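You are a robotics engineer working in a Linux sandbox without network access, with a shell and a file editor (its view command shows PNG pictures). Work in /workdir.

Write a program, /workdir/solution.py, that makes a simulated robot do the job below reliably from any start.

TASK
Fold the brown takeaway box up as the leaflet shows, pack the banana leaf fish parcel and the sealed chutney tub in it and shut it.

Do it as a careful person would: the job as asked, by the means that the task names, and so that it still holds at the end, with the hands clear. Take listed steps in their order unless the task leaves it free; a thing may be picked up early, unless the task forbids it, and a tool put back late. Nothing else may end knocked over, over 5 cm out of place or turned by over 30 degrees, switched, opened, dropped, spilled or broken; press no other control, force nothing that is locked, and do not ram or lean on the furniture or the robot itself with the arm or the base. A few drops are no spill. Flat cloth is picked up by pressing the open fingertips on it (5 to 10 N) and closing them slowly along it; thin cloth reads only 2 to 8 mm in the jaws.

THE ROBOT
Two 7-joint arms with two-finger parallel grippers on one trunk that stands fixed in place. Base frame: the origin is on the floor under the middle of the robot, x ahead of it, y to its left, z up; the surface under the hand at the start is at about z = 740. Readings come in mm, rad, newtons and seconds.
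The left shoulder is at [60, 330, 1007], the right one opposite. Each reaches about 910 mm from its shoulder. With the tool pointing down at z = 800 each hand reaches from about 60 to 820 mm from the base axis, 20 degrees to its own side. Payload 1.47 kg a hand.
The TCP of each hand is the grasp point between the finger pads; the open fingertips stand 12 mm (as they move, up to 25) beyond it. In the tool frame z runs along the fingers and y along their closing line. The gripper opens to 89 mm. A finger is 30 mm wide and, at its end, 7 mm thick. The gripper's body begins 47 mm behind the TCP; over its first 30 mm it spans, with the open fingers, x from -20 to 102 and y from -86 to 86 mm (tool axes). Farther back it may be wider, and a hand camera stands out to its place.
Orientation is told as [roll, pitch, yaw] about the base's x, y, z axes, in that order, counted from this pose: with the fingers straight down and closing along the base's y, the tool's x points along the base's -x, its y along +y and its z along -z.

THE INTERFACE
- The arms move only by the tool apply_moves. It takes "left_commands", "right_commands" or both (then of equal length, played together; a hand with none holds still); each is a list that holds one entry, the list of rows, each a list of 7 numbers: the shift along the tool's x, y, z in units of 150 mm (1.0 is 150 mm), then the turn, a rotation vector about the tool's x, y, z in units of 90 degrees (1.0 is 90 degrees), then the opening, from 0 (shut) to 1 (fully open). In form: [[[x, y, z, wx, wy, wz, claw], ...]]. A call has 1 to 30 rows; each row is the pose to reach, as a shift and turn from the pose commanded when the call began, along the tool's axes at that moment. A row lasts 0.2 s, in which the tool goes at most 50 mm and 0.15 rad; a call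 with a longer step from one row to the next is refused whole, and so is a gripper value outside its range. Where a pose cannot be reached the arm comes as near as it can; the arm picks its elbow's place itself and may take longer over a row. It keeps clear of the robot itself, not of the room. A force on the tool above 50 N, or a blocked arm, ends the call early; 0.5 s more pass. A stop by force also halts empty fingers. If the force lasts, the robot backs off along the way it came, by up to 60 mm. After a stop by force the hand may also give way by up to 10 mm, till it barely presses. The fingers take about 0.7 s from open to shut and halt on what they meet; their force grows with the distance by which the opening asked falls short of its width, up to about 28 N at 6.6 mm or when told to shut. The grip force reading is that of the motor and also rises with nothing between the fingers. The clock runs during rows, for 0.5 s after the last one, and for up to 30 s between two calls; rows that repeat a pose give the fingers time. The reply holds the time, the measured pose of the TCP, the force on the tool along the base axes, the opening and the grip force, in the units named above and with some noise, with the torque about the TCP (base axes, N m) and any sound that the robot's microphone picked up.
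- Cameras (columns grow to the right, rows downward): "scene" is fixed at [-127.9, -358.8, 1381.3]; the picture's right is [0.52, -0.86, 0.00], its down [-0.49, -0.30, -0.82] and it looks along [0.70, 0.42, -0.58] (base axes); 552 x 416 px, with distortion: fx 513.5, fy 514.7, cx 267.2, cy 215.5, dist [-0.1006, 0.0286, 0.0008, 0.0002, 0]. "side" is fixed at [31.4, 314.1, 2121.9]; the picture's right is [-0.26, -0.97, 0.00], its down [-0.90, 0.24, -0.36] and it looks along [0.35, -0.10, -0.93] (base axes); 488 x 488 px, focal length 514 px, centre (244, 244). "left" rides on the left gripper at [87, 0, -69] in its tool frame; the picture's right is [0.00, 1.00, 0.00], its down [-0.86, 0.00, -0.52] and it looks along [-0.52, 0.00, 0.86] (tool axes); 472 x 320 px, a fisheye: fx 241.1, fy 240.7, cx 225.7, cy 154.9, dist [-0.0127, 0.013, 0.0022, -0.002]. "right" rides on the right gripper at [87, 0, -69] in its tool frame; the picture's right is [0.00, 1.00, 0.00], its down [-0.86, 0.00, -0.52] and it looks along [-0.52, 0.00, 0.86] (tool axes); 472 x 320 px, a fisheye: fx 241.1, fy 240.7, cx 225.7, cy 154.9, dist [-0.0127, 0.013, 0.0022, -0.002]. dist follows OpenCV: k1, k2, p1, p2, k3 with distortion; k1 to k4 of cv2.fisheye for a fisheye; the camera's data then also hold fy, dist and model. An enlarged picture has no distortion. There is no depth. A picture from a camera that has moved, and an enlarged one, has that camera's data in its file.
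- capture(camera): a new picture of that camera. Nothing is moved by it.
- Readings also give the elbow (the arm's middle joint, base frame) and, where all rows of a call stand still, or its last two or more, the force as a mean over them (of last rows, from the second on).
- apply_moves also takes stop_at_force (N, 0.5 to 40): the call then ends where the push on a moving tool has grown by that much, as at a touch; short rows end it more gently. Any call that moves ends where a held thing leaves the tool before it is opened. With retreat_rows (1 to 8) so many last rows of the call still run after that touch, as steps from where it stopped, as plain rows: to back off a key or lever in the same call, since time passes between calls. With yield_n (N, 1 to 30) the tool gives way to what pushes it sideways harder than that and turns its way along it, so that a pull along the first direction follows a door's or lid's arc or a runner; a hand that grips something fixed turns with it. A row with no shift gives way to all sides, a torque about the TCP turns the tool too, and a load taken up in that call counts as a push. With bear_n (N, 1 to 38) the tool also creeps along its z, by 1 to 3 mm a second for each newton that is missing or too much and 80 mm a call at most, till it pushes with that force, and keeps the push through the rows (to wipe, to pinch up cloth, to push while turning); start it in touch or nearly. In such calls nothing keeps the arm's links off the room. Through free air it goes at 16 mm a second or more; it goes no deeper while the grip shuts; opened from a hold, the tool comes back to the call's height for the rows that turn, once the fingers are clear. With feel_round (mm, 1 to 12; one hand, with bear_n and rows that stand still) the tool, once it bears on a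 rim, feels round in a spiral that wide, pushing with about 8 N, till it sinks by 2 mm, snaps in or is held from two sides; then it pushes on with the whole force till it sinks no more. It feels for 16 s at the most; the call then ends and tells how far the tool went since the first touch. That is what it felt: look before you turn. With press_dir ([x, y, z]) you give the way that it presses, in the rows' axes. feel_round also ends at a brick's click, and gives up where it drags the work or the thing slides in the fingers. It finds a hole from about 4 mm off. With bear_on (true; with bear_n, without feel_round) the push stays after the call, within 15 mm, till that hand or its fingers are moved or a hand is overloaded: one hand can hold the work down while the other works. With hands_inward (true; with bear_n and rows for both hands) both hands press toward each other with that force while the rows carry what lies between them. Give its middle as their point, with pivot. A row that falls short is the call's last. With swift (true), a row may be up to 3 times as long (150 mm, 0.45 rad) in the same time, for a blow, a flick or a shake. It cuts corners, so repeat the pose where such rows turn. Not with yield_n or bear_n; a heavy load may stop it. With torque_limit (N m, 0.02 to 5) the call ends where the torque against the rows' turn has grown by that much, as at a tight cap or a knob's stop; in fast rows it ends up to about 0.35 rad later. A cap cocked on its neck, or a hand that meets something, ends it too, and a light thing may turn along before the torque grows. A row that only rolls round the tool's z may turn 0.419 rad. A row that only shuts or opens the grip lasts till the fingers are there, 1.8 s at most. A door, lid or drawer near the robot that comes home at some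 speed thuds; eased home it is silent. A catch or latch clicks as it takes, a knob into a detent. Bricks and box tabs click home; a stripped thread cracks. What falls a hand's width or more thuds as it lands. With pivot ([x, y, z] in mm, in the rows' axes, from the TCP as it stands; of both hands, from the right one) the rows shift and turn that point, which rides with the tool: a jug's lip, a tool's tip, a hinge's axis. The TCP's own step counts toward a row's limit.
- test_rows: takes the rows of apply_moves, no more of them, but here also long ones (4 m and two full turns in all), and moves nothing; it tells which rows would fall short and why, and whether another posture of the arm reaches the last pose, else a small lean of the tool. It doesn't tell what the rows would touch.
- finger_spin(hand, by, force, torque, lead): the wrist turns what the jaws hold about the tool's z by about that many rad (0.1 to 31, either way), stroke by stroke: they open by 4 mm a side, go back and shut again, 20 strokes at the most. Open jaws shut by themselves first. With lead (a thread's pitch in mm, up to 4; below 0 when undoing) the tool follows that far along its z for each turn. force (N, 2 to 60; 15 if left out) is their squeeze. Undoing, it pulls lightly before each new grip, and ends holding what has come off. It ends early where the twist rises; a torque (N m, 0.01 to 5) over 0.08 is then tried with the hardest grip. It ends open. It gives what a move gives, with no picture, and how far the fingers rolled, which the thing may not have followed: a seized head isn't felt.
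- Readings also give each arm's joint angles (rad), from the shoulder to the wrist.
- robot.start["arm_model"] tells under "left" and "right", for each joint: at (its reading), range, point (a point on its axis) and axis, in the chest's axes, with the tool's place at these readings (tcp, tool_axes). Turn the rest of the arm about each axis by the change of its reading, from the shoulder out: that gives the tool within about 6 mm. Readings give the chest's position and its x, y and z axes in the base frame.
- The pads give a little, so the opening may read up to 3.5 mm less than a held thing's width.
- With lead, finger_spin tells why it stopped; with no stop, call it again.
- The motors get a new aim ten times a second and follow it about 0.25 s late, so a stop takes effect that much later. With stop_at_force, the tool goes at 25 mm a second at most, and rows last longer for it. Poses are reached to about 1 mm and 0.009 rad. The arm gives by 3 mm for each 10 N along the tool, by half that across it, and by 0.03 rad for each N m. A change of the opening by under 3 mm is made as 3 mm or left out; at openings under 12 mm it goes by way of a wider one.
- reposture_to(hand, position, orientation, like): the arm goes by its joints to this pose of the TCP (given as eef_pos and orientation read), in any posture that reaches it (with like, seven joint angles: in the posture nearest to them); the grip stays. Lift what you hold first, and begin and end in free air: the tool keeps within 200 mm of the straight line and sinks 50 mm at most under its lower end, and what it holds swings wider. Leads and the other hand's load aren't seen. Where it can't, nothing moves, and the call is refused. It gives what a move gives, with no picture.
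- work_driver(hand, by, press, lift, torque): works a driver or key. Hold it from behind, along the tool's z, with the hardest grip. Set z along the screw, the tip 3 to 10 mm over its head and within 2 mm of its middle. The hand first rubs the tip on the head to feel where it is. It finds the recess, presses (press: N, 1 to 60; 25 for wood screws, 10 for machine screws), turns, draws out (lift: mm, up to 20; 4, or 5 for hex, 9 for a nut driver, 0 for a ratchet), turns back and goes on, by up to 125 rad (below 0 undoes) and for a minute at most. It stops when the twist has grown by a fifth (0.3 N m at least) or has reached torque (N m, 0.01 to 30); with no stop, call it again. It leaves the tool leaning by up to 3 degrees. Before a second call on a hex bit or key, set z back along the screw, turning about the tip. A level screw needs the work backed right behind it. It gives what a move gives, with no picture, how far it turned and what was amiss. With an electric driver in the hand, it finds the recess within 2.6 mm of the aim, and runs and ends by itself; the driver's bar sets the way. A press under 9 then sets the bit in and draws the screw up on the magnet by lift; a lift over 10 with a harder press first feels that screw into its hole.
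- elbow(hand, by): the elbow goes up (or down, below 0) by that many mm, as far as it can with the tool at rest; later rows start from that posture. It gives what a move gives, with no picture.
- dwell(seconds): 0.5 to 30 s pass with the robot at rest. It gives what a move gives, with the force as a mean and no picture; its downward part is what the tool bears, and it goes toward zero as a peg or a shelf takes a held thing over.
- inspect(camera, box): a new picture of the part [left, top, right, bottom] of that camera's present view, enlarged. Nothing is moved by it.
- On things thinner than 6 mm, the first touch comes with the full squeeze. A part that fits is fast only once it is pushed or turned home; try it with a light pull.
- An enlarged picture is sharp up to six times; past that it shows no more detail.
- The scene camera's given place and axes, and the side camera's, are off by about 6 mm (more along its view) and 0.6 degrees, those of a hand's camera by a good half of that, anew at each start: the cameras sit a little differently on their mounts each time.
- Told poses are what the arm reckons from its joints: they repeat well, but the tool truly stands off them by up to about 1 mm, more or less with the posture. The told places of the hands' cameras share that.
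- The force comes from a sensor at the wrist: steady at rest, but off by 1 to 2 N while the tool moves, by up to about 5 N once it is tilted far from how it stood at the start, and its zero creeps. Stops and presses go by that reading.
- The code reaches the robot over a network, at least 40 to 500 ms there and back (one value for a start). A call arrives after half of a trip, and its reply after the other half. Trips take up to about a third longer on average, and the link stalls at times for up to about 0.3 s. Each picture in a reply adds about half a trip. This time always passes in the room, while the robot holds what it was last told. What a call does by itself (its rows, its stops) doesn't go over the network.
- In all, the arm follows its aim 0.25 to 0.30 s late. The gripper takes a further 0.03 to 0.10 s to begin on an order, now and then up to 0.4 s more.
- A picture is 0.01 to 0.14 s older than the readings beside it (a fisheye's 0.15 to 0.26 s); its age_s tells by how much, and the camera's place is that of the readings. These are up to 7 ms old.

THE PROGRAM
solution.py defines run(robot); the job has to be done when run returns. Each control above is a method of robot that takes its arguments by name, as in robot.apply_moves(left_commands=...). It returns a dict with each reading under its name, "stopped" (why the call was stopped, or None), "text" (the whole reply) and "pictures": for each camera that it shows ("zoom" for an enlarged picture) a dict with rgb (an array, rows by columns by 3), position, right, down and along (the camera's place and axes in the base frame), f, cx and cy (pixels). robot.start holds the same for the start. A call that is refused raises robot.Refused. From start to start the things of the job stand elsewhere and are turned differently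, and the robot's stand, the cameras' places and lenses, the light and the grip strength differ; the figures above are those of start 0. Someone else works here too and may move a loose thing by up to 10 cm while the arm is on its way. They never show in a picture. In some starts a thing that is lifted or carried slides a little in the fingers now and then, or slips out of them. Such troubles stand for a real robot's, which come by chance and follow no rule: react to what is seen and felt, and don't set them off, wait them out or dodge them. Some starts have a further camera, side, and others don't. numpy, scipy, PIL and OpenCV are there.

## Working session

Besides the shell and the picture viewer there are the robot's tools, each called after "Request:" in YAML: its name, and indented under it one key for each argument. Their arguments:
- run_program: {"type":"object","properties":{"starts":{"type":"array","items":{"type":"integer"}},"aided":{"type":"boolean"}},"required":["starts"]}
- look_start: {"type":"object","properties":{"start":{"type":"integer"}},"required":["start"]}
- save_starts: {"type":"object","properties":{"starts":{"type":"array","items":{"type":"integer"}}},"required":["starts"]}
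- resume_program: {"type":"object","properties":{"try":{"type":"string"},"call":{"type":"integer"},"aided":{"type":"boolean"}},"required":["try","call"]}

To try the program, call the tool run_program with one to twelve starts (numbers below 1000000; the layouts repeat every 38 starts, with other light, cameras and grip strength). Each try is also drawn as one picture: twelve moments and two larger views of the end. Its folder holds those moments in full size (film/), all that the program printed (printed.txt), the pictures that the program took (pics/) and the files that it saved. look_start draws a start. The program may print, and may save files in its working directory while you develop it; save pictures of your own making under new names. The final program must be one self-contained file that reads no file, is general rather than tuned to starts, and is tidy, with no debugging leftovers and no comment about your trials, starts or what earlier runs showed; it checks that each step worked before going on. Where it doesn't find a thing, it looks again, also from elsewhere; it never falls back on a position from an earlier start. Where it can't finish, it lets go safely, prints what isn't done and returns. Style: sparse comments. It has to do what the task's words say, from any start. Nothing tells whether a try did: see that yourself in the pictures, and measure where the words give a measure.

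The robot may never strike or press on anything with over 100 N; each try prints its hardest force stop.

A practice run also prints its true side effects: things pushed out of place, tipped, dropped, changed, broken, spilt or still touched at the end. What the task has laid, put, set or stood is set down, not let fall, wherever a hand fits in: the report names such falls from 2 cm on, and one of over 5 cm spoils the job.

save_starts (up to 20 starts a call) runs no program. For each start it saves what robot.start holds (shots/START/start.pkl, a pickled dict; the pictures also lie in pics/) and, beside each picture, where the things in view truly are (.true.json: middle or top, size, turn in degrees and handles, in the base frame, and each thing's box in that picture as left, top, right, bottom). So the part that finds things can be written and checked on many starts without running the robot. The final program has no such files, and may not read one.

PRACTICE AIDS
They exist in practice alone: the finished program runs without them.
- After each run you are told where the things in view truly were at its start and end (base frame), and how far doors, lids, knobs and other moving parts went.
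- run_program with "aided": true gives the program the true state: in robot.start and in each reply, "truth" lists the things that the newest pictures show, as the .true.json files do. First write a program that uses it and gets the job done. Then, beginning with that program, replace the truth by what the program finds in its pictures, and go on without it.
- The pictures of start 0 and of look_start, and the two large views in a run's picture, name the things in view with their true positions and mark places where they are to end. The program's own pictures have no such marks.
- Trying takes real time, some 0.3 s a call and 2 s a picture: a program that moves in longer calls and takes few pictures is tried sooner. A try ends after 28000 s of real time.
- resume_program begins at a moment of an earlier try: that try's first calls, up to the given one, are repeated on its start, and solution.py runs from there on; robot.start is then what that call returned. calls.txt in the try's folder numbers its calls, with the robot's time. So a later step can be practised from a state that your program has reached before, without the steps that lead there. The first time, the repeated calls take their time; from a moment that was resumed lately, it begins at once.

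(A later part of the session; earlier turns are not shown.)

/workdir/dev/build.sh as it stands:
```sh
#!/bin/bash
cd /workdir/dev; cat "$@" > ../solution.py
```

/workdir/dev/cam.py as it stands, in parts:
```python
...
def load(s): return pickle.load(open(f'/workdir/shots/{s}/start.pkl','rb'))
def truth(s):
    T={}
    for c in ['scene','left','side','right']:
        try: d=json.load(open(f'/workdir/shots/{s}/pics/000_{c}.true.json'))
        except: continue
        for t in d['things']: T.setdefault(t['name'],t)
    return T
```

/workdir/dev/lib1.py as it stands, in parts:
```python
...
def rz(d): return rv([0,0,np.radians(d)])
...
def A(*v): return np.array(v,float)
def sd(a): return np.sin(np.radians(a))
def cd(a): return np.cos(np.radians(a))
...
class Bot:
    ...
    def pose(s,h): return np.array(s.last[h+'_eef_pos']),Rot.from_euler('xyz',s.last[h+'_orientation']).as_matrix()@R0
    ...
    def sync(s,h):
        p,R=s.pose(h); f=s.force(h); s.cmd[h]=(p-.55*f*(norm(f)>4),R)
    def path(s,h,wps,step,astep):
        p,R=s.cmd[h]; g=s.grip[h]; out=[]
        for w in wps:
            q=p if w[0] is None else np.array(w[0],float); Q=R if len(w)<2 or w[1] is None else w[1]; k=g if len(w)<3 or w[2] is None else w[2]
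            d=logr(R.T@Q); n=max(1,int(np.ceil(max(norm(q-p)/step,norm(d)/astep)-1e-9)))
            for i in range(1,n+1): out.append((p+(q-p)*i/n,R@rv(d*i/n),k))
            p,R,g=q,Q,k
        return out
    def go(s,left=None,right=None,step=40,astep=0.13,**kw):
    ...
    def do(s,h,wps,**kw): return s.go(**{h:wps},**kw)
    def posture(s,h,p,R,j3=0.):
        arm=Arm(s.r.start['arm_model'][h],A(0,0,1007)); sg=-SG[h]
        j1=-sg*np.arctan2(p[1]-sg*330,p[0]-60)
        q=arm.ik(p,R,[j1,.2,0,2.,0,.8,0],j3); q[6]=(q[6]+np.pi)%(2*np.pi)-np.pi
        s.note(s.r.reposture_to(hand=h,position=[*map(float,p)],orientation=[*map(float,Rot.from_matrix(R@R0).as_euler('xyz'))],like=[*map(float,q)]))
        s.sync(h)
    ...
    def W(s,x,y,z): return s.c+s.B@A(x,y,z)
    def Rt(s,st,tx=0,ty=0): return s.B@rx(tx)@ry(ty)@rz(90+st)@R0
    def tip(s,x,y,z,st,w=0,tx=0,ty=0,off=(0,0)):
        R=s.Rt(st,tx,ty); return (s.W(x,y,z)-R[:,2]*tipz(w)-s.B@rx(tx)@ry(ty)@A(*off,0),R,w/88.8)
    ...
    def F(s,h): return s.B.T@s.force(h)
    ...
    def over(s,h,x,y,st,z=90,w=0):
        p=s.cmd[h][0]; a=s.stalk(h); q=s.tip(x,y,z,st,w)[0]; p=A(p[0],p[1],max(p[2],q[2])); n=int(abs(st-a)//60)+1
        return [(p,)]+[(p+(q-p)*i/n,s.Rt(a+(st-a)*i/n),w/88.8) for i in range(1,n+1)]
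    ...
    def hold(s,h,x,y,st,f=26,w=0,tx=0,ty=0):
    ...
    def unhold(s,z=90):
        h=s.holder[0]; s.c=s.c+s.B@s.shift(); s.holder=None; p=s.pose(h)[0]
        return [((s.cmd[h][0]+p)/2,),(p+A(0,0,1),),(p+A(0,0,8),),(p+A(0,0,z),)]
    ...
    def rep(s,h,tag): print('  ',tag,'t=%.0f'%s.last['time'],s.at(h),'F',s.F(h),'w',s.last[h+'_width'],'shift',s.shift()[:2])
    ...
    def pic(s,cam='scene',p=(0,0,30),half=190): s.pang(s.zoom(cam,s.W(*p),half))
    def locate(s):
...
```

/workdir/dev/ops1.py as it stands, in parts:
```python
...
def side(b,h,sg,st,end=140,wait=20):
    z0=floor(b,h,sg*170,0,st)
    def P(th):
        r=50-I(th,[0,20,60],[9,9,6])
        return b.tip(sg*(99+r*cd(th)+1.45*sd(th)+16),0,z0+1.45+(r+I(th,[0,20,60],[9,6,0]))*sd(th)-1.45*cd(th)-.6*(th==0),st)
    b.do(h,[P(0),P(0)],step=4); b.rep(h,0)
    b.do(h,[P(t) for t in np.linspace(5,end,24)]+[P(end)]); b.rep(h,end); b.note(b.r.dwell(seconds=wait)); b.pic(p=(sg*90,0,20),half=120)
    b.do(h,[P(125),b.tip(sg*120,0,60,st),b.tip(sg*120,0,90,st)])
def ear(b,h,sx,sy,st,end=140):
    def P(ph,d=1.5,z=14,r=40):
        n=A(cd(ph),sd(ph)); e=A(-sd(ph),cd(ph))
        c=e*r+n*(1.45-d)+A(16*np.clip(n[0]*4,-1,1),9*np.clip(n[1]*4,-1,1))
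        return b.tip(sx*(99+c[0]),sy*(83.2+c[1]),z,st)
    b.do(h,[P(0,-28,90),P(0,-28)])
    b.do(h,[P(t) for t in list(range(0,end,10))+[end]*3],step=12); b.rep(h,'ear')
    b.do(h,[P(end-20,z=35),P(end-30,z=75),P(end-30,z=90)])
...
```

View /workdir/pics/t.png

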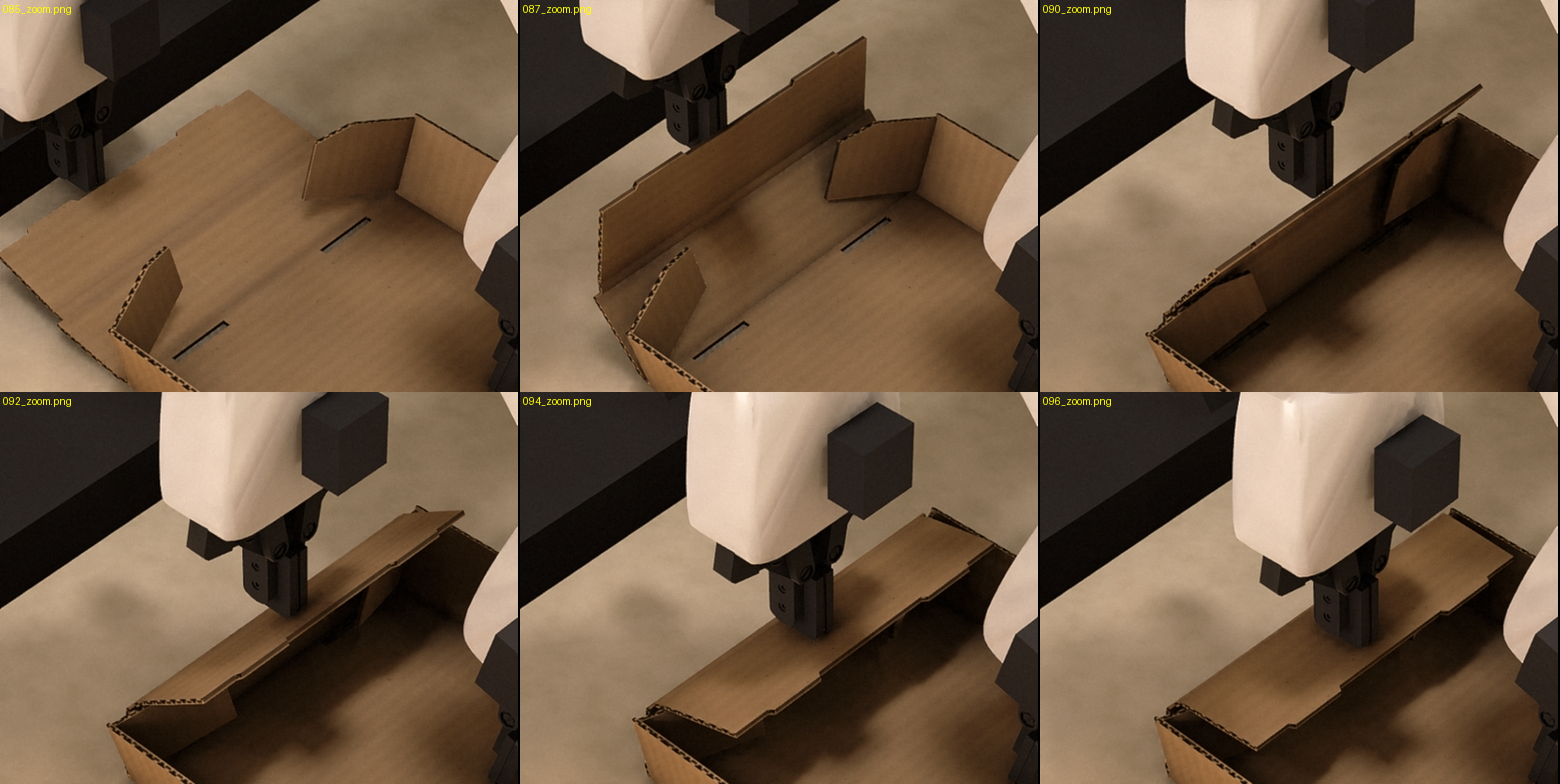

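```bash
cd /workdir
python3 - <<'E'
import sys; sys.path.insert(0,'dev')
from cam import *
for s in range(38):
    T=truth(s); b=T.get('brown takeaway box'); t=T.get('small steel tray')
    f=lambda t: t and (t['centre'][:2],t['yaw'])
    print(s,f(b),f(t))
E
```

```text
0 ([445.0, 88.0], -76.0) ([591.0, -194.0], -8.0)
1 ([475.0, 178.0], -89.0) ([392.0, -152.0], 82.0)
2 ([463.0, 3.0], -123.0) ([525.0, -301.0], 59.0)
3 ([420.0, 37.0], -82.0) ([529.0, -241.0], 73.0)
4 ([430.0, 62.0], -98.0) ([388.0, -187.0], -10.0)
5 ([488.0, 107.0], -96.0) ([540.0, -174.0], 40.0)
6 ([490.0, 29.0], 14.0) ([432.0, -314.0], -37.0)
7 ([446.0, 189.0], -92.0) ([534.0, -93.0], -11.0)
8 ([470.0, 100.0], -83.0) ([466.0, -168.0], 65.0)
9 ([529.0, 219.0], -123.0) ([587.0, -129.0], 92.0)
10 ([454.0, 45.0], -92.0) ([390.0, -225.0], 108.0)
11 ([502.0, 128.0], -74.0) ([555.0, -164.0], 179.0)
12 ([499.0, 127.0], -100.0) ([602.0, -190.0], 7.0)
13 ([505.0, 126.0], -70.0) None
14 ([547.0, 146.0], -82.0) ([534.0, -182.0], -21.0)
15 ([458.0, 126.0], 33.0) ([523.0, -266.0], 11.0)
16 ([446.0, 277.0], -104.0) ([448.0, -118.0], -38.0)
17 ([516.0, -3.0], -100.0) ([475.0, -296.0], 24.0)
18 ([405.0, 171.0], -62.0) ([533.0, -132.0], -13.0)
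19 ([532.0, 176.0], -132.0) ([461.0, -132.0], -83.0)
20 ([478.0, 181.0], -11.0) ([420.0, -142.0], 19.0)
21 ([509.0, 209.0], -114.0) None
22 ([522.0, 165.0], -87.0) ([372.0, -100.0], 22.0)
23 ([466.0, -9.0], -87.0) ([503.0, -316.0], 25.0)
24 ([460.0, 185.0], -97.0) ([450.0, -105.0], 147.0)
25 ([411.0, 28.0], -85.0) ([366.0, -272.0], 146.0)
26 ([358.0, 113.0], -91.0) ([465.0, -221.0], -147.0)
27 ([500.0, 82.0], -100.0) None
28 ([394.0, 131.0], -92.0) ([352.0, -166.0], 137.0)
29 ([540.0, 143.0], -127.0) ([512.0, -163.0], -23.0)
30 ([500.0, 201.0], -111.0) ([442.0, -79.0], 122.0)
31 ([469.0, 96.0], -94.0) ([451.0, -193.0], 65.0)
32 ([486.0, 147.0], -124.0) ([403.0, -172.0], -170.0)
33 ([509.0, 191.0], -67.0) ([492.0, -117.0], 42.0)
34 ([491.0, 210.0], -105.0) ([468.0, -146.0], -46.0)
35 ([518.0, 197.0], -136.0) ([437.0, -137.0], -69.0)
36 ([366.0, 66.0], -89.0) ([403.0, -258.0], 41.0)
37 ([476.0, 155.0], -106.0) ([559.0, -131.0], -101.0)
```

View /workdir/pics/m0.png

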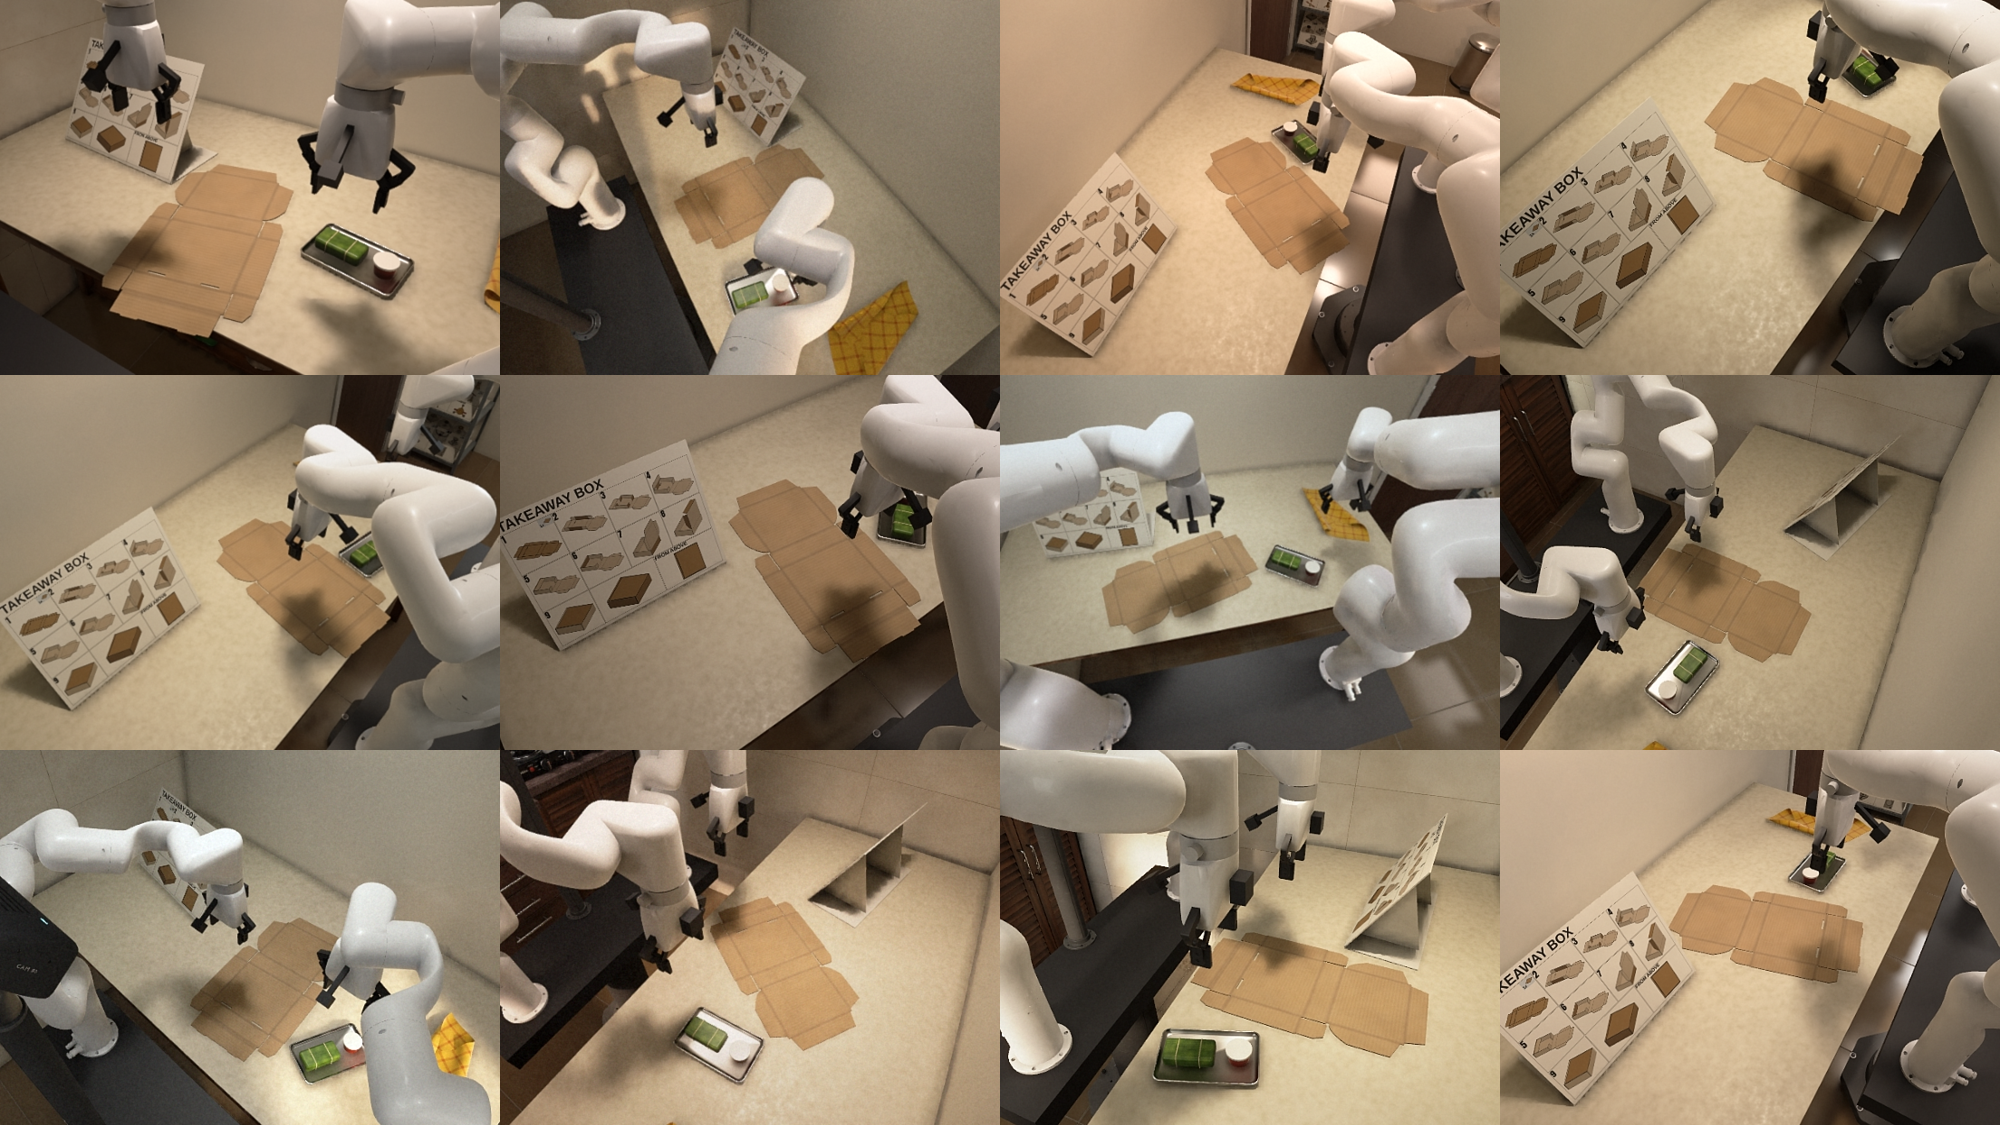

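Request:
save_starts:
  starts: [66,104]

```text
shots/66: start.pkl, pics/000_scene.true.json, pics/000_right.true.json, pics/000_left.true.json, pics/000_side.true.json
shots/104: start.pkl, pics/000_scene.true.json, pics/000_right.true.json, pics/000_left.true.json, pics/000_side.true.json
```

```bash
cd /workdir; python3 - <<'E'
import sys; sys.path.insert(0,'dev')
from cam import *
for s in (28,66,104):
    d=load(s); print(s,d['pictures']['scene']['position'],list(d['pictures']),d['left_eef_pos'],truth(s)['brown takeaway box']['centre'])
E
```

```text
28 [ 860.5 -458.4 1498.4] ['scene', 'right', 'left', 'side'] [433.9, 159.8, 1039.0] [394.0, 131.0, 741.0]
66 [  72.7  814.7 1609. ] ['scene', 'right', 'left', 'side'] [434.1, 160.7, 1035.0] [394.0, 131.0, 741.0]
104 [ 695.5 -586.8 1441.1] ['scene', 'right', 'left', 'side'] [459.9, 248.8, 1023.5] [394.0, 131.0, 741.0]
```

```bash
cd /workdir; cat > dev/e10.py <<'E'
def floor(b,h,x,y,st,**kw):
    b.do(h,[b.tip(x,y,z,st,**kw) for z in (6,3,1.5,0,-1,-2,-2)])
    z0=b.B.T@(b.pose(h)[0]-b.tip(x,y,0,st,**kw)[0]); print('   z0 %.1f'%z0[2],b.F(h)); return z0[2]
def drag2(b,h,x,y,st,w,c,yaw,n):
    b.do(h,b.over(h,x,y,st,w=w)+[b.tip(x,y,6,st,w),b.tip(x,y,2,st,w)])
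    p,R=b.cmd[h]; D=rz(yaw-b.yaw); c=A(*c,740)
    b.do(h,[(p,)]*7+[(c+D@(p-b.c),D@R),(None,)],step=8,astep=.05,bear_n=n); b.sync(h); print('drag',b.F(h),b.last[h+'_width'],b.pose(h)[0]-p)
    b.do(h,[(b.pose(h)[0]+A(0,0,35),)]); b.sync(h); b.locate()
def run(robot):
    k={860:0,72:1,695:2}[int(robot.start['pictures']['scene']['position'][0])]
    end=(157,150,165)[k]
    b=Bot(robot); b.locate(); W=b.W
    b.posture('left',W(-100,0,160),b.Rt(270)); b.posture('right',W(170,0,160),b.Rt(-270))
    drag2(b,'left',0,20,270,(60,0,85)[k],(440,131),-85,(20,20,10)[k])
    drag2(b,'left',0,20,270,(60,0,85)[k],(440,131),-90,(20,20,10)[k])
    b.go(left=b.over('left',-65,0,270,40),right=b.over('right',170,0,-270)+[b.tip(170,0,15,-270)])
    b.hold('left',-65,0,270)
    side(b,'right',1,-270,end,wait=10)
    b.go(left=b.unhold()); b.locate()
    b.go(left=b.over('left',-170,0,270)+[b.tip(-170,0,15,270)],right=b.over('right',62,0,-270))
    b.hold('right',62,0,-270)
    side(b,'left',-1,270,end,wait=10); b.pic()
    ear(b,'left',-1,-1,270); b.pic(); ear(b,'left',-1,1,270)
    b.go(right=b.unhold()); b.locate()
    b.go(left=b.over('left',-65,20,270),right=b.over('right',130,-60,-270))
    b.hold('left',-65,20,270,22)
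    ear(b,'right',1,1,-270); ear(b,'right',1,-1,-270)
    b.go(left=b.unhold()); b.pic(); b.locate()
E
cd dev; ./build.sh lib1.py ops1.py e10.py
```

```text
(no output)
```

Request:
run_program:
  starts: [28,66,104]
  aided: true

```text
start 28: the program ran to its end; ended at 130 s after 55 calls; force stops 0; side effects: none; picture: runs/028_start28/film.png
truly, at the start (base frame, mm): brown takeaway box middle [394.0, 131.0, 741.0], turned -92.0 degrees; banana leaf fish parcel middle [328.0, -192.0, 758.0], turned 137.0 degrees; brown takeaway box inside top [396.0, 131.0, 743.0], turned -92.0 degrees; sealed chutney tub middle [393.0, -122.0, 760.0], turned 137.0 degrees; small steel tray middle [352.0, -166.0, 746.0], turned 137.0 degrees; brown takeaway box back wall middle [506.0, 127.0, 741.0], turned to -0.0 degrees (shut 90.0, open 0.0); brown takeaway box right back ear middle [501.0, 4.0, 741.0], turned to 0.0 degrees (shut 90.0, open 0.0); brown takeaway box right side middle [390.0, 7.0, 741.0], turned to 0.0 degrees (shut 90.0, open 0.0); brown takeaway box left side middle [398.0, 255.0, 741.0], turned to 0.0 degrees (shut 90.0, open 0.0); brown takeaway box left back ear middle [509.0, 251.0, 741.0], turned to 0.0 degrees (shut 90.0, open 0.0); brown takeaway box front wall middle [282.0, 135.0, 741.0], turned to -0.0 degrees (shut 90.0, open 0.0); brown takeaway box left front ear middle [286.0, 259.0, 741.0], turned to -0.0 degrees (shut 90.0, open 0.0); brown takeaway box lid middle [612.0, 124.0, 741.0], turned to 0.0 degrees (shut 90.0, open 0.0); brown takeaway box wall top middle [254.0, 136.0, 741.0], turned to -0.0 degrees (shut 90.0, open 0.0); brown takeaway box right front ear middle [277.0, 11.0, 741.0], turned to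 -0.0 degrees (shut 90.0, open 0.0); brown takeaway box right lid wing middle [612.0, 10.0, 741.0], turned to 0.0 degrees (shut 90.0, open 0.0)
truly, at the end (base frame, mm): brown takeaway box middle [427.0, 128.0, 741.0], turned -90.0 degrees; banana leaf fish parcel middle [328.0, -192.0, 758.0], turned 137.0 degrees; brown takeaway box inside top [429.0, 128.0, 743.0], turned -90.0 degrees; sealed chutney tub middle [393.0, -122.0, 760.0], turned 137.0 degrees; brown takeaway box right front ear middle [334.0, 54.0, 770.0], turned to 71.1 degrees (shut 90.0, open 0.0); brown takeaway box left side middle [427.0, 231.0, 766.0], turned to 82.4 degrees (shut 90.0, open 0.0); brown takeaway box left back ear middle [519.0, 204.0, 770.0], turned to 71.3 degrees (shut 90.0, open 0.0); brown takeaway box front wall middle [315.0, 129.0, 742.0], turned to 0.1 degrees (shut 90.0, open 0.0); brown takeaway box right side middle [427.0, 26.0, 766.0], turned to 82.4 degrees (shut 90.0, open 0.0); brown takeaway box wall top middle [287.0, 129.0, 742.0], turned to -0.0 degrees (shut 90.0, open 0.0); brown takeaway box left front ear middle [335.0, 203.0, 770.0], turned to 71.9 degrees (shut 90.0, open 0.0); brown takeaway box inner wall middle [259.0, 129.0, 742.0], turned to -0.0 degrees (shut 90.0, open 0.0); brown takeaway box back wall middle [539.0, 128.0, 742.0], turned to 0.0 degrees (shut 90.0, open 0.0); brown takeaway box right back ear middle [519.0, 52.0, 770.0], turned to 70.4 degrees (shut 90.0, open 0.0); brown takeaway box left lid wing middle [649.0, 242.0, 742.0], turned to 0.0 degrees (shut 90.0, open 0.0); brown takeaway box lid middle [645.0, 128.0, 742.0], turned to -0.1 degrees (shut 90.0, open 0.0)
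truly, parts that move: brown takeaway box back wall turns from 90 (shut) to 0 (open) degrees: -0 at the start, -0 to 0.1 on the way, 0 at the end; brown takeaway box right back ear turns from 90 (shut) to 0 (open) degrees: 0 at the start, -48.3 to 136.3 on the way, 70.4 at the end; brown takeaway box right side turns from 90 (shut) to 0 (open) degrees: 0 at the start, 0 to 151.7 on the way, 82.4 at the end; brown takeaway box left side turns from 90 (shut) to 0 (open) degrees: 0 at the start, 0 to 150.7 on the way, 82.4 at the end; brown takeaway box left back ear turns from 90 (shut) to 0 (open) degrees: 0 at the start, -44.6 to 138.6 on the way, 71.3 at the end; brown takeaway box front wall turns from 90 (shut) to 0 (open) degrees: -0 at the start, -0 to 0.2 on the way, 0.1 at the end; brown takeaway box left front ear turns from 90 (shut) to 0 (open) degrees: -0 at the start, -44.7 to 139.7 on the way, 71.9 at the end; brown takeaway box lid turns from 90 (shut) to 0 (open) degrees: 0 at the start, -0.1 to 0 on the way, -0.1 at the end
    394,131,741 y-92 t0 
drag [-0.9 -7.3 16.8] 62.6 [46.3  0.4  0.3]
  !! ['stopped in row 2 (left hand): the held thing left the tool; the commanded pose is now the measured one']
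    417,129,741 y-90 t0 
drag [ 0.2 -8.3 19.3] 64.0 [21.9 -0.7 -0.1]
  !! ['stopped in row 2 (left hand): the held thing left the tool; the commanded pose is now the measured one']
    427,129,741 y-90 t0 
hold left [ 0.3 -0.5] [-0.6 -3.5 23.8]
   z0 -0.3 [ 0.6 -0.6  4.3]
   0 t=35 [164.4   0.2  -0.3] F [14.2 -3.   8.2] w 0.0 shift [-0.2  0.1]
   157 t=41 [78.6  0.6 25.8] F [10.1 -4.2 14.3] w 0.0 shift [-0.6  0.1]
    427,130,741 y-90 t0 RBE=-48 RFE=-48 RS=151
    427,130,741 y-90 t0 RBE=-24 RFE=-24 RS=90
hold right [-0.6 -0.4] [ 1.1 -1.2 26.5]
   z0 0.5 [-0.2 -1.6  4.3]
   0 t=65 [-163.7    0.     0.6] F [-14.6   0.4   3.4] w 0.0 shift [0.1 0.1]
   157 t=71 [-78.4   0.4  26.5] F [-7.  -4.7 14.9] w 0.0 shift [ 0.9 -0.1]
    427,128,741 y-90 t0 LBE=-44 LFE=-44 LS=150 RBE=-24 RFE=-24 RS=90
    427,128,741 y-90 t0 LBE=-22 LFE=-22 LS=89 RBE=-24 RFE=-24 RS=90
   ear t=91 [-57.5 -61.1  14.4] F [ 0.3 -0.6  0.1] w 0.0 shift [0.9 0.1]
    427,128,741 y-90 t0 LBE=-22 LFE=71 LS=82 RBE=-24 RFE=-24 RS=90
   ear t=100 [-58.   62.   14.3] F [ 0.6  0.3 -0.1] w 0.0 shift [0.8 0.1]
    427,128,741 y-90 t0 LBE=71 LFE=71 LS=82 RBE=-24 RFE=-24 RS=90
hold left [-0.3  0.1] [-0.  -1.7 20.7]
   ear t=117 [56.9 61.9 14.7] F [-0.8  0.6  0.1] w 0.0 shift [0. 0.]
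   ear t=126 [ 56.7 -61.6  14.2] F [-0.8 -0.4  0.2] w 0.0 shift [ 0.1 -0. ]
    427,128,741 y-90 t0 LBE=71 LFE=71 LS=82 RBE=70 RFE=71 RS=82
    427,128,741 y-90 t0 LBE=71 LFE=71 LS=82 RBE=70 RFE=71 RS=82

start 66: the program ran to its end; ended at 135 s after 56 calls; force stops 2, the hardest at 50 N; side effects: none; picture: runs/028_start66/film.png
truly, at the start (base frame, mm): brown takeaway box middle [394.0, 131.0, 741.0], turned -92.0 degrees; banana leaf fish parcel middle [328.0, -192.0, 758.0], turned 137.0 degrees; brown takeaway box inside top [396.0, 131.0, 743.0], turned -92.0 degrees; sealed chutney tub middle [393.0, -122.0, 760.0], turned 137.0 degrees; brown takeaway box back wall middle [506.0, 128.0, 741.0], turned to -0.0 degrees (shut 90.0, open 0.0); brown takeaway box left side middle [398.0, 255.0, 741.0], turned to 0.0 degrees (shut 90.0, open 0.0); brown takeaway box left back ear middle [509.0, 252.0, 741.0], turned to 0.0 degrees (shut 90.0, open 0.0); brown takeaway box front wall middle [282.0, 135.0, 741.0], turned to -0.0 degrees (shut 90.0, open 0.0); brown takeaway box right side middle [390.0, 7.0, 741.0], turned to 0.0 degrees (shut 90.0, open 0.0); brown takeaway box right back ear middle [501.0, 4.0, 741.0], turned to 0.0 degrees (shut 90.0, open 0.0); small steel tray middle [352.0, -166.0, 746.0], turned 137.0 degrees; brown takeaway box left front ear middle [286.0, 259.0, 741.0], turned to -0.0 degrees (shut 90.0, open 0.0); brown takeaway box lid middle [612.0, 124.0, 741.0], turned to 0.0 degrees (shut 90.0, open 0.0); brown takeaway box wall top middle [254.0, 136.0, 741.0], turned to -0.0 degrees (shut 90.0, open 0.0); brown takeaway box left lid wing middle [619.0, 238.0, 741.0], turned to 0.0 degrees (shut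 90.0, open 0.0); brown takeaway box inner wall middle [226.0, 137.0, 741.0], turned to -0.0 degrees (shut 90.0, open 0.0)
truly, at the end (base frame, mm): brown takeaway box middle [417.0, 129.0, 741.0], turned -92.0 degrees; banana leaf fish parcel middle [328.0, -192.0, 758.0], turned 137.0 degrees; brown takeaway box inside top [419.0, 129.0, 743.0], turned -92.0 degrees; sealed chutney tub middle [393.0, -122.0, 760.0], turned 137.0 degrees; brown takeaway box right front ear middle [321.0, 55.0, 771.0], turned to 69.9 degrees (shut 90.0, open 0.0); brown takeaway box left side middle [420.0, 232.0, 766.0], turned to 79.4 degrees (shut 90.0, open 0.0); brown takeaway box left back ear middle [511.0, 204.0, 771.0], turned to 71.5 degrees (shut 90.0, open 0.0); brown takeaway box front wall middle [305.0, 132.0, 742.0], turned to 0.1 degrees (shut 90.0, open 0.0); brown takeaway box right side middle [414.0, 25.0, 766.0], turned to 79.5 degrees (shut 90.0, open 0.0); brown takeaway box wall top middle [277.0, 133.0, 742.0], turned to -0.0 degrees (shut 90.0, open 0.0); brown takeaway box left front ear middle [327.0, 208.0, 771.0], turned to 71.2 degrees (shut 90.0, open 0.0); brown takeaway box inner wall middle [249.0, 134.0, 742.0], turned to -0.0 degrees (shut 90.0, open 0.0); brown takeaway box back wall middle [529.0, 126.0, 742.0], turned to 0.0 degrees (shut 90.0, open 0.0); brown takeaway box right back ear middle [506.0, 49.0, 771.0], turned to 72.2 degrees (shut 90.0, open 0.0); brown takeaway box left lid wing middle [642.0, 236.0, 742.0], turned to 0.0 degrees (shut 90.0, open 0.0); brown takeaway box lid middle [635.0, 122.0, 742.0], turned to -0.1 degrees (shut 90.0, open 0.0)
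truly, parts that move: brown takeaway box back wall turns from 90 (shut) to 0 (open) degrees: -0 at the start, -0 to 0.1 on the way, 0 at the end; brown takeaway box left side turns from 90 (shut) to 0 (open) degrees: 0 at the start, 0 to 144.3 on the way, 79.4 at the end; brown takeaway box left back ear turns from 90 (shut) to 0 (open) degrees: 0 at the start, -22.8 to 138.1 on the way, 71.5 at the end; brown takeaway box front wall turns from 90 (shut) to 0 (open) degrees: -0 at the start, -0 to 0.2 on the way, 0.1 at the end; brown takeaway box right side turns from 90 (shut) to 0 (open) degrees: 0 at the start, 0 to 144.6 on the way, 79.5 at the end; brown takeaway box right back ear turns from 90 (shut) to 0 (open) degrees: 0 at the start, -23.7 to 139 on the way, 72.2 at the end; brown takeaway box left front ear turns from 90 (shut) to 0 (open) degrees: -0 at the start, -22.8 to 137.2 on the way, 71.2 at the end; brown takeaway box lid turns from 90 (shut) to 0 (open) degrees: 0 at the start, -0.2 to 0 on the way, -0.1 at the end
    394,131,741 y-92 t0 
  !! ['stopped in row 9 (left hand): the force on the tool passed its limit at 50 N (the readings are from after the stop); the commanded pose is now the measured one']
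drag [-0.9 -0.   1.1] 0.0 [ 2.1 -0.3  0.9]
    395,130,741 y-92 t0 
  !! ['stopped in row 13 (left hand): the force on the tool passed its limit at 50 N (the readings are from after the stop); the commanded pose is now the measured one']
drag [-1.1 -0.   0.8] 0.0 [28.6 -0.4  0.9]
    417,130,741 y-92 t0 
hold left [-0.7 -0.1] [-0.5 -3.  28.2]
   z0 0.1 [ 0.8 -0.6  3.7]
   0 t=34 [163.8   0.    0.4] F [13.6 -1.7  7.7] w 0.0 shift [-0.   0.1]
   150 t=40 [80.2  0.4 28.7] F [ 7.3 -2.4  9.4] w 0.0 shift [-0.4  0.2]
    417,130,741 y-92 t0 RBE=-23 RFE=-23 RS=144
    417,130,741 y-92 t0 RBE=-9 RFE=-9 RS=85
hold right [-0.9 -0.3] [ 0.5 -2.3 27.2]
   z0 0.1 [ 0.7 -2.4  5.2]
   0 t=67 [-164.4    0.     0.2] F [-15.9  -0.3   4.6] w 0.0 shift [0.5 0.1]
   150 t=73 [-81.1  -0.4  28.5] F [-7.4 -2.5 10.2] w 0.0 shift [1.5 0.3]
    417,129,741 y-92 t0 LBE=-22 LFE=-22 LS=144 RBE=-9 RFE=-9 RS=85
    417,129,741 y-92 t0 LBE=-9 LFE=-9 LS=85 RBE=-9 RFE=-9 RS=85
   ear t=93 [-58.4 -61.7  13.9] F [ 0.7 -0.1  0.3] w 0.0 shift [1.4 0.5]
    417,129,741 y-92 t0 LBE=-9 LFE=71 LS=79 RBE=-9 RFE=-9 RS=85
   ear t=103 [-58.8  61.7  14.1] F [-0.  1.  0.] w 0.0 shift [1.3 0.6]
    417,129,741 y-92 t0 LBE=71 LFE=71 LS=79 RBE=-9 RFE=-9 RS=85
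hold left [-1.  0.] [-1.3 -1.7 22.8]
   ear t=121 [57.  61.  15.2] F [-0.3  0.3  0.4] w 0.0 shift [-0.   0.1]
   ear t=130 [ 56.5 -62.1  14.6] F [-0.3 -0.7  0.3] w 0.0 shift [-0.   0.2]
    417,129,741 y-92 t0 LBE=71 LFE=71 LS=79 RBE=72 RFE=69 RS=79
    417,129,741 y-92 t0 LBE=71 LFE=71 LS=79 RBE=72 RFE=69 RS=79

start 104: the program ran to its end; ended at 136 s after 55 calls; force stops 3, the hardest at 50 N; side effects: none; picture: runs/028_start104/film.png
truly, at the start (base frame, mm): brown takeaway box middle [394.0, 131.0, 741.0], turned -92.0 degrees; banana leaf fish parcel middle [328.0, -192.0, 758.0], turned 137.0 degrees; brown takeaway box inside top [396.0, 131.0, 743.0], turned -92.0 degrees; sealed chutney tub middle [393.0, -122.0, 760.0], turned 137.0 degrees; brown takeaway box left back ear middle [509.0, 252.0, 741.0], turned to 0.0 degrees (shut 90.0, open 0.0); brown takeaway box left side middle [398.0, 255.0, 741.0], turned to 0.0 degrees (shut 90.0, open 0.0); brown takeaway box back wall middle [506.0, 128.0, 741.0], turned to -0.0 degrees (shut 90.0, open 0.0); small steel tray middle [352.0, -166.0, 746.0], turned 137.0 degrees; brown takeaway box left lid wing middle [619.0, 238.0, 741.0], turned to 0.0 degrees (shut 90.0, open 0.0); brown takeaway box left front ear middle [286.0, 259.0, 741.0], turned to -0.0 degrees (shut 90.0, open 0.0); brown takeaway box lid middle [612.0, 124.0, 741.0], turned to 0.0 degrees (shut 90.0, open 0.0); brown takeaway box front wall middle [282.0, 135.0, 741.0], turned to -0.0 degrees (shut 90.0, open 0.0); brown takeaway box wall top middle [254.0, 136.0, 741.0], turned to -0.0 degrees (shut 90.0, open 0.0); brown takeaway box right side middle [390.0, 7.0, 741.0], turned to 0.0 degrees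 (shut 90.0, open 0.0); brown takeaway box right back ear middle [501.0, 4.0, 741.0], turned to 0.0 degrees (shut 90.0, open 0.0); brown takeaway box inner wall middle [226.0, 137.0, 741.0], turned to -0.0 degrees (shut 90.0, open 0.0)
truly, at the end (base frame, mm): brown takeaway box middle [468.0, 121.0, 741.0], turned -95.0 degrees; banana leaf fish parcel middle [328.0, -192.0, 758.0], turned 137.0 degrees; brown takeaway box inside top [469.0, 120.0, 743.0], turned -95.0 degrees; sealed chutney tub middle [393.0, -122.0, 760.0], turned 137.0 degrees; brown takeaway box right front ear middle [349.0, 13.0, 764.0], turned to -31.0 degrees (shut 90.0, open 0.0); brown takeaway box left front ear middle [393.0, 196.0, 764.0], turned to 94.0 degrees (shut 90.0, open 0.0); brown takeaway box left side middle [476.0, 217.0, 767.0], turned to 94.3 degrees (shut 90.0, open 0.0); brown takeaway box front wall middle [356.0, 131.0, 742.0], turned to 0.5 degrees (shut 90.0, open 0.0); brown takeaway box wall top middle [328.0, 133.0, 742.0], turned to -0.0 degrees (shut 90.0, open 0.0); brown takeaway box inner wall middle [300.0, 136.0, 742.0], turned to -0.0 degrees (shut 90.0, open 0.0); brown takeaway box right side middle [458.0, 18.0, 766.0], turned to 81.1 degrees (shut 90.0, open 0.0); brown takeaway box right back ear middle [552.0, 36.0, 770.0], turned to 71.8 degrees (shut 90.0, open 0.0); brown takeaway box back wall middle [579.0, 111.0, 742.0], turned to 0.0 degrees (shut 90.0, open 0.0); brown takeaway box left back ear middle [587.0, 205.0, 766.0], turned to 4.3 degrees (shut 90.0, open 0.0); small steel tray middle [352.0, -166.0, 746.0], turned 137.0 degrees; brown takeaway box lid middle [685.0, 101.0, 742.0], turned to -0.0 degrees (shut 90.0, open 0.0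)
truly, parts that move: brown takeaway box left back ear turns from 90 (shut) to 0 (open) degrees: 0 at the start, -72.7 to 4.9 on the way, 4.3 at the end; brown takeaway box left side turns from 90 (shut) to 0 (open) degrees: 0 at the start, 0 to 159 on the way, 94.3 at the end; brown takeaway box back wall turns from 90 (shut) to 0 (open) degrees: -0 at the start, -0 to 0.2 on the way, 0 at the end; brown takeaway box left lid wing turns from 90 (shut) to 0 (open) degrees: 0 at the start, 0 to 0.2 on the way, 0.2 at the end; brown takeaway box left front ear turns from 90 (shut) to 0 (open) degrees: -0 at the start, -72.7 to 94 on the way, 94 at the end; brown takeaway box lid turns from 90 (shut) to 0 (open) degrees: 0 at the start, -0.1 to 0 on the way, -0 at the end; brown takeaway box front wall turns from 90 (shut) to 0 (open) degrees: -0 at the start, -0 to 0.9 on the way, 0.5 at the end; brown takeaway box wall top turns from 90 (shut) to 0 (open) degrees: -0 at the start, -0 to -0 on the way, -0 at the end
    394,131,741 y-92 t0 
drag [ 0.6 -3.5  7.4] 86.0 [45.9  1.1  1.1]
  !! ['stopped in row 1 (left hand): the held thing left the tool; the commanded pose is now the measured one']
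    421,129,741 y-90 t0 
drag [ 1.3 -4.1  9.6] 86.4 [19.1  0.3  0.5]
  !! ['stopped in row 2 (left hand): the held thing left the tool; the commanded pose is now the measured one']
    429,129,741 y-90 t0 
hold left [0.1 0.5] [-1.  -2.5 25.3]
   z0 0.2 [ 1.2 -0.7  3.8]
   0 t=38 [164.2   0.2   0.3] F [13.8 -2.2  8.2] w 0.0 shift [-0.1  0. ]
   165 t=44 [77.  -0.1 23.1] F [12.7 -6.1 18.5] w 0.0 shift [-0.8  0. ]
    429,130,741 y-90 t0 RBE=-72 RFE=-72 RS=158
    429,130,741 y-90 t0 RBE=-40 RFE=-40 RS=94
hold right [-0.3 -1.9] [ 1.1 -0.3 26.2]
   z0 0.8 [-1.6 -0.5  3.9]
   0 t=72 [-165.5   -0.4    0.7] F [-17.    0.4   1.9] w 0.0 shift [ 1.5 -0.1]
   165 t=78 [-77.5   0.2  23.6] F [-9.7 -6.4 20.3] w 0.0 shift [ 2. -0.]
    429,128,741 y-90 t0 LBE=-72 LFE=-72 LS=159 RBE=-40 RFE=-40 RS=94
    429,128,741 y-90 t0 LBE=-41 LFE=-41 LS=94 RBE=-40 RFE=-40 RS=94
   ear t=99 [-56.7 -69.6  13.8] F [ 1.4 -9.3  3.7] w 0.0 shift [0.8 4.7]
    450,128,741 y-99 t0 LBE=-40 LFE=94 LS=94 RBE=-40 RFE=-40 RS=94
  !! ['stopped in row 13 (right hand): the force on the tool passed its limit at 50 N (the readings are from after the stop); the commanded pose is now the measured one']
   ear t=108 [-89.5 114.1  16.4] F [ 1.8 -0.6 -0.2] w 0.0 shift [ 5.4 -4.1]
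  resync left [-1.6 -4.8 -0.8]
  resync right [ 0.1 -0.1 -3.5]
    413,76,741 y-96 t0 LBE=4 LFE=94 LS=94 RBE=-40 RFE=-40 RS=93
hold left [-0.1  0.1] [-0.6 -3.6 21.1]
   ear t=125 [56.5 61.5 14.4] F [-0.7  0.8  0.1] w 0.0 shift [-0.   0.1]
  !! ['stopped in row 8 (right hand): the force on the tool passed its limit at 50 N (the readings are from after the stop); the commanded pose is now the measured one']
  !! ['stopped in row 5 (right hand): the force on the tool passed its limit at 50 N (the readings are from after the stop); the commanded pose is now the measured one']
   ear t=131 [ 124.1 -125.8   35.4] F [ 0.6 -0.5  3.6] w 0.0 shift [-0.1  0.1]
    468,121,741 y-95 t0 LBE=4 LFE=94 LS=94 RBE=71 RFE=-31 RS=81
    468,121,741 y-95 t0 LBE=4 LFE=94 LS=94 RBE=71 RFE=-31 RS=81
```

```bash
cd /workdir
cut -c1-110 runs/028_start28/calls.txt | sed -n 25,50p
```

```text
25 60.1 s apply_moves
26 61.4 s apply_moves
27 63.4 s apply_moves
28 65.2 s apply_moves
29 70.8 s apply_moves
30 81.5 s dwell
31 81.7 s inspect
32 83.8 s apply_moves
33 84.0 s inspect
34 86.0 s apply_moves
35 90.9 s apply_moves
36 92.4 s apply_moves
37 92.7 s inspect
38 95.2 s apply_moves
39 100.1 s apply_moves
40 101.6 s apply_moves
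41 103.5 s apply_moves
42 103.7 s capture
43 106.1 s apply_moves
44 107.4 s apply_moves
45 109.0 s apply_moves
46 110.2 s apply_moves
47 112.4 s apply_moves
48 117.4 s apply_moves
49 118.8 s apply_moves
50 121.2 s apply_moves
```

```bash
cd /workdir; cat > dev/e11.py <<'E'
def ear(b,h,sx,sy,st,end=140,z=7,trace=()):
    def P(ph,d=1.5,z=z,r=40):
        n=A(cd(ph),sd(ph)); e=A(-sd(ph),cd(ph))
        c=e*r+n*(1.45-d)+A(16*np.clip(n[0]*4,-1,1),9*np.clip(n[1]*4,-1,1))
        return b.tip(sx*(99+c[0]),sy*(83.2+c[1]),z,st)
    b.do(h,[P(-25,-14,90,30),P(-25,-14,z,30)]); a=-20
    for e in (*trace,end):
        b.do(h,[P(t) for t in list(range(a,e,10))+[e]*2],step=12); a=e
        if trace: b.rep(h,e); b.pic(p=(sx*70,sy*80,20),half=90)
    b.do(h,[P(t) for t in (end-15,end-30,95,80,70)]+[P(70,-4)])
    if trace: b.pic(p=(sx*70,sy*80,20),half=90)
    b.do(h,[P(70,-6,90)]); b.pic(p=(sx*70,sy*80,20),half=90)
def run(robot):
    b=Bot(robot); b.locate(); b.holder=('right',b.pose('right')[0])
    ear(b,'left',-1,-1,270,trace=(0,30,60,90,115)); ear(b,'left',-1,1,270)
E
cd dev; ./build.sh lib1.py ops1.py e11.py
```

```text
(no output)
```

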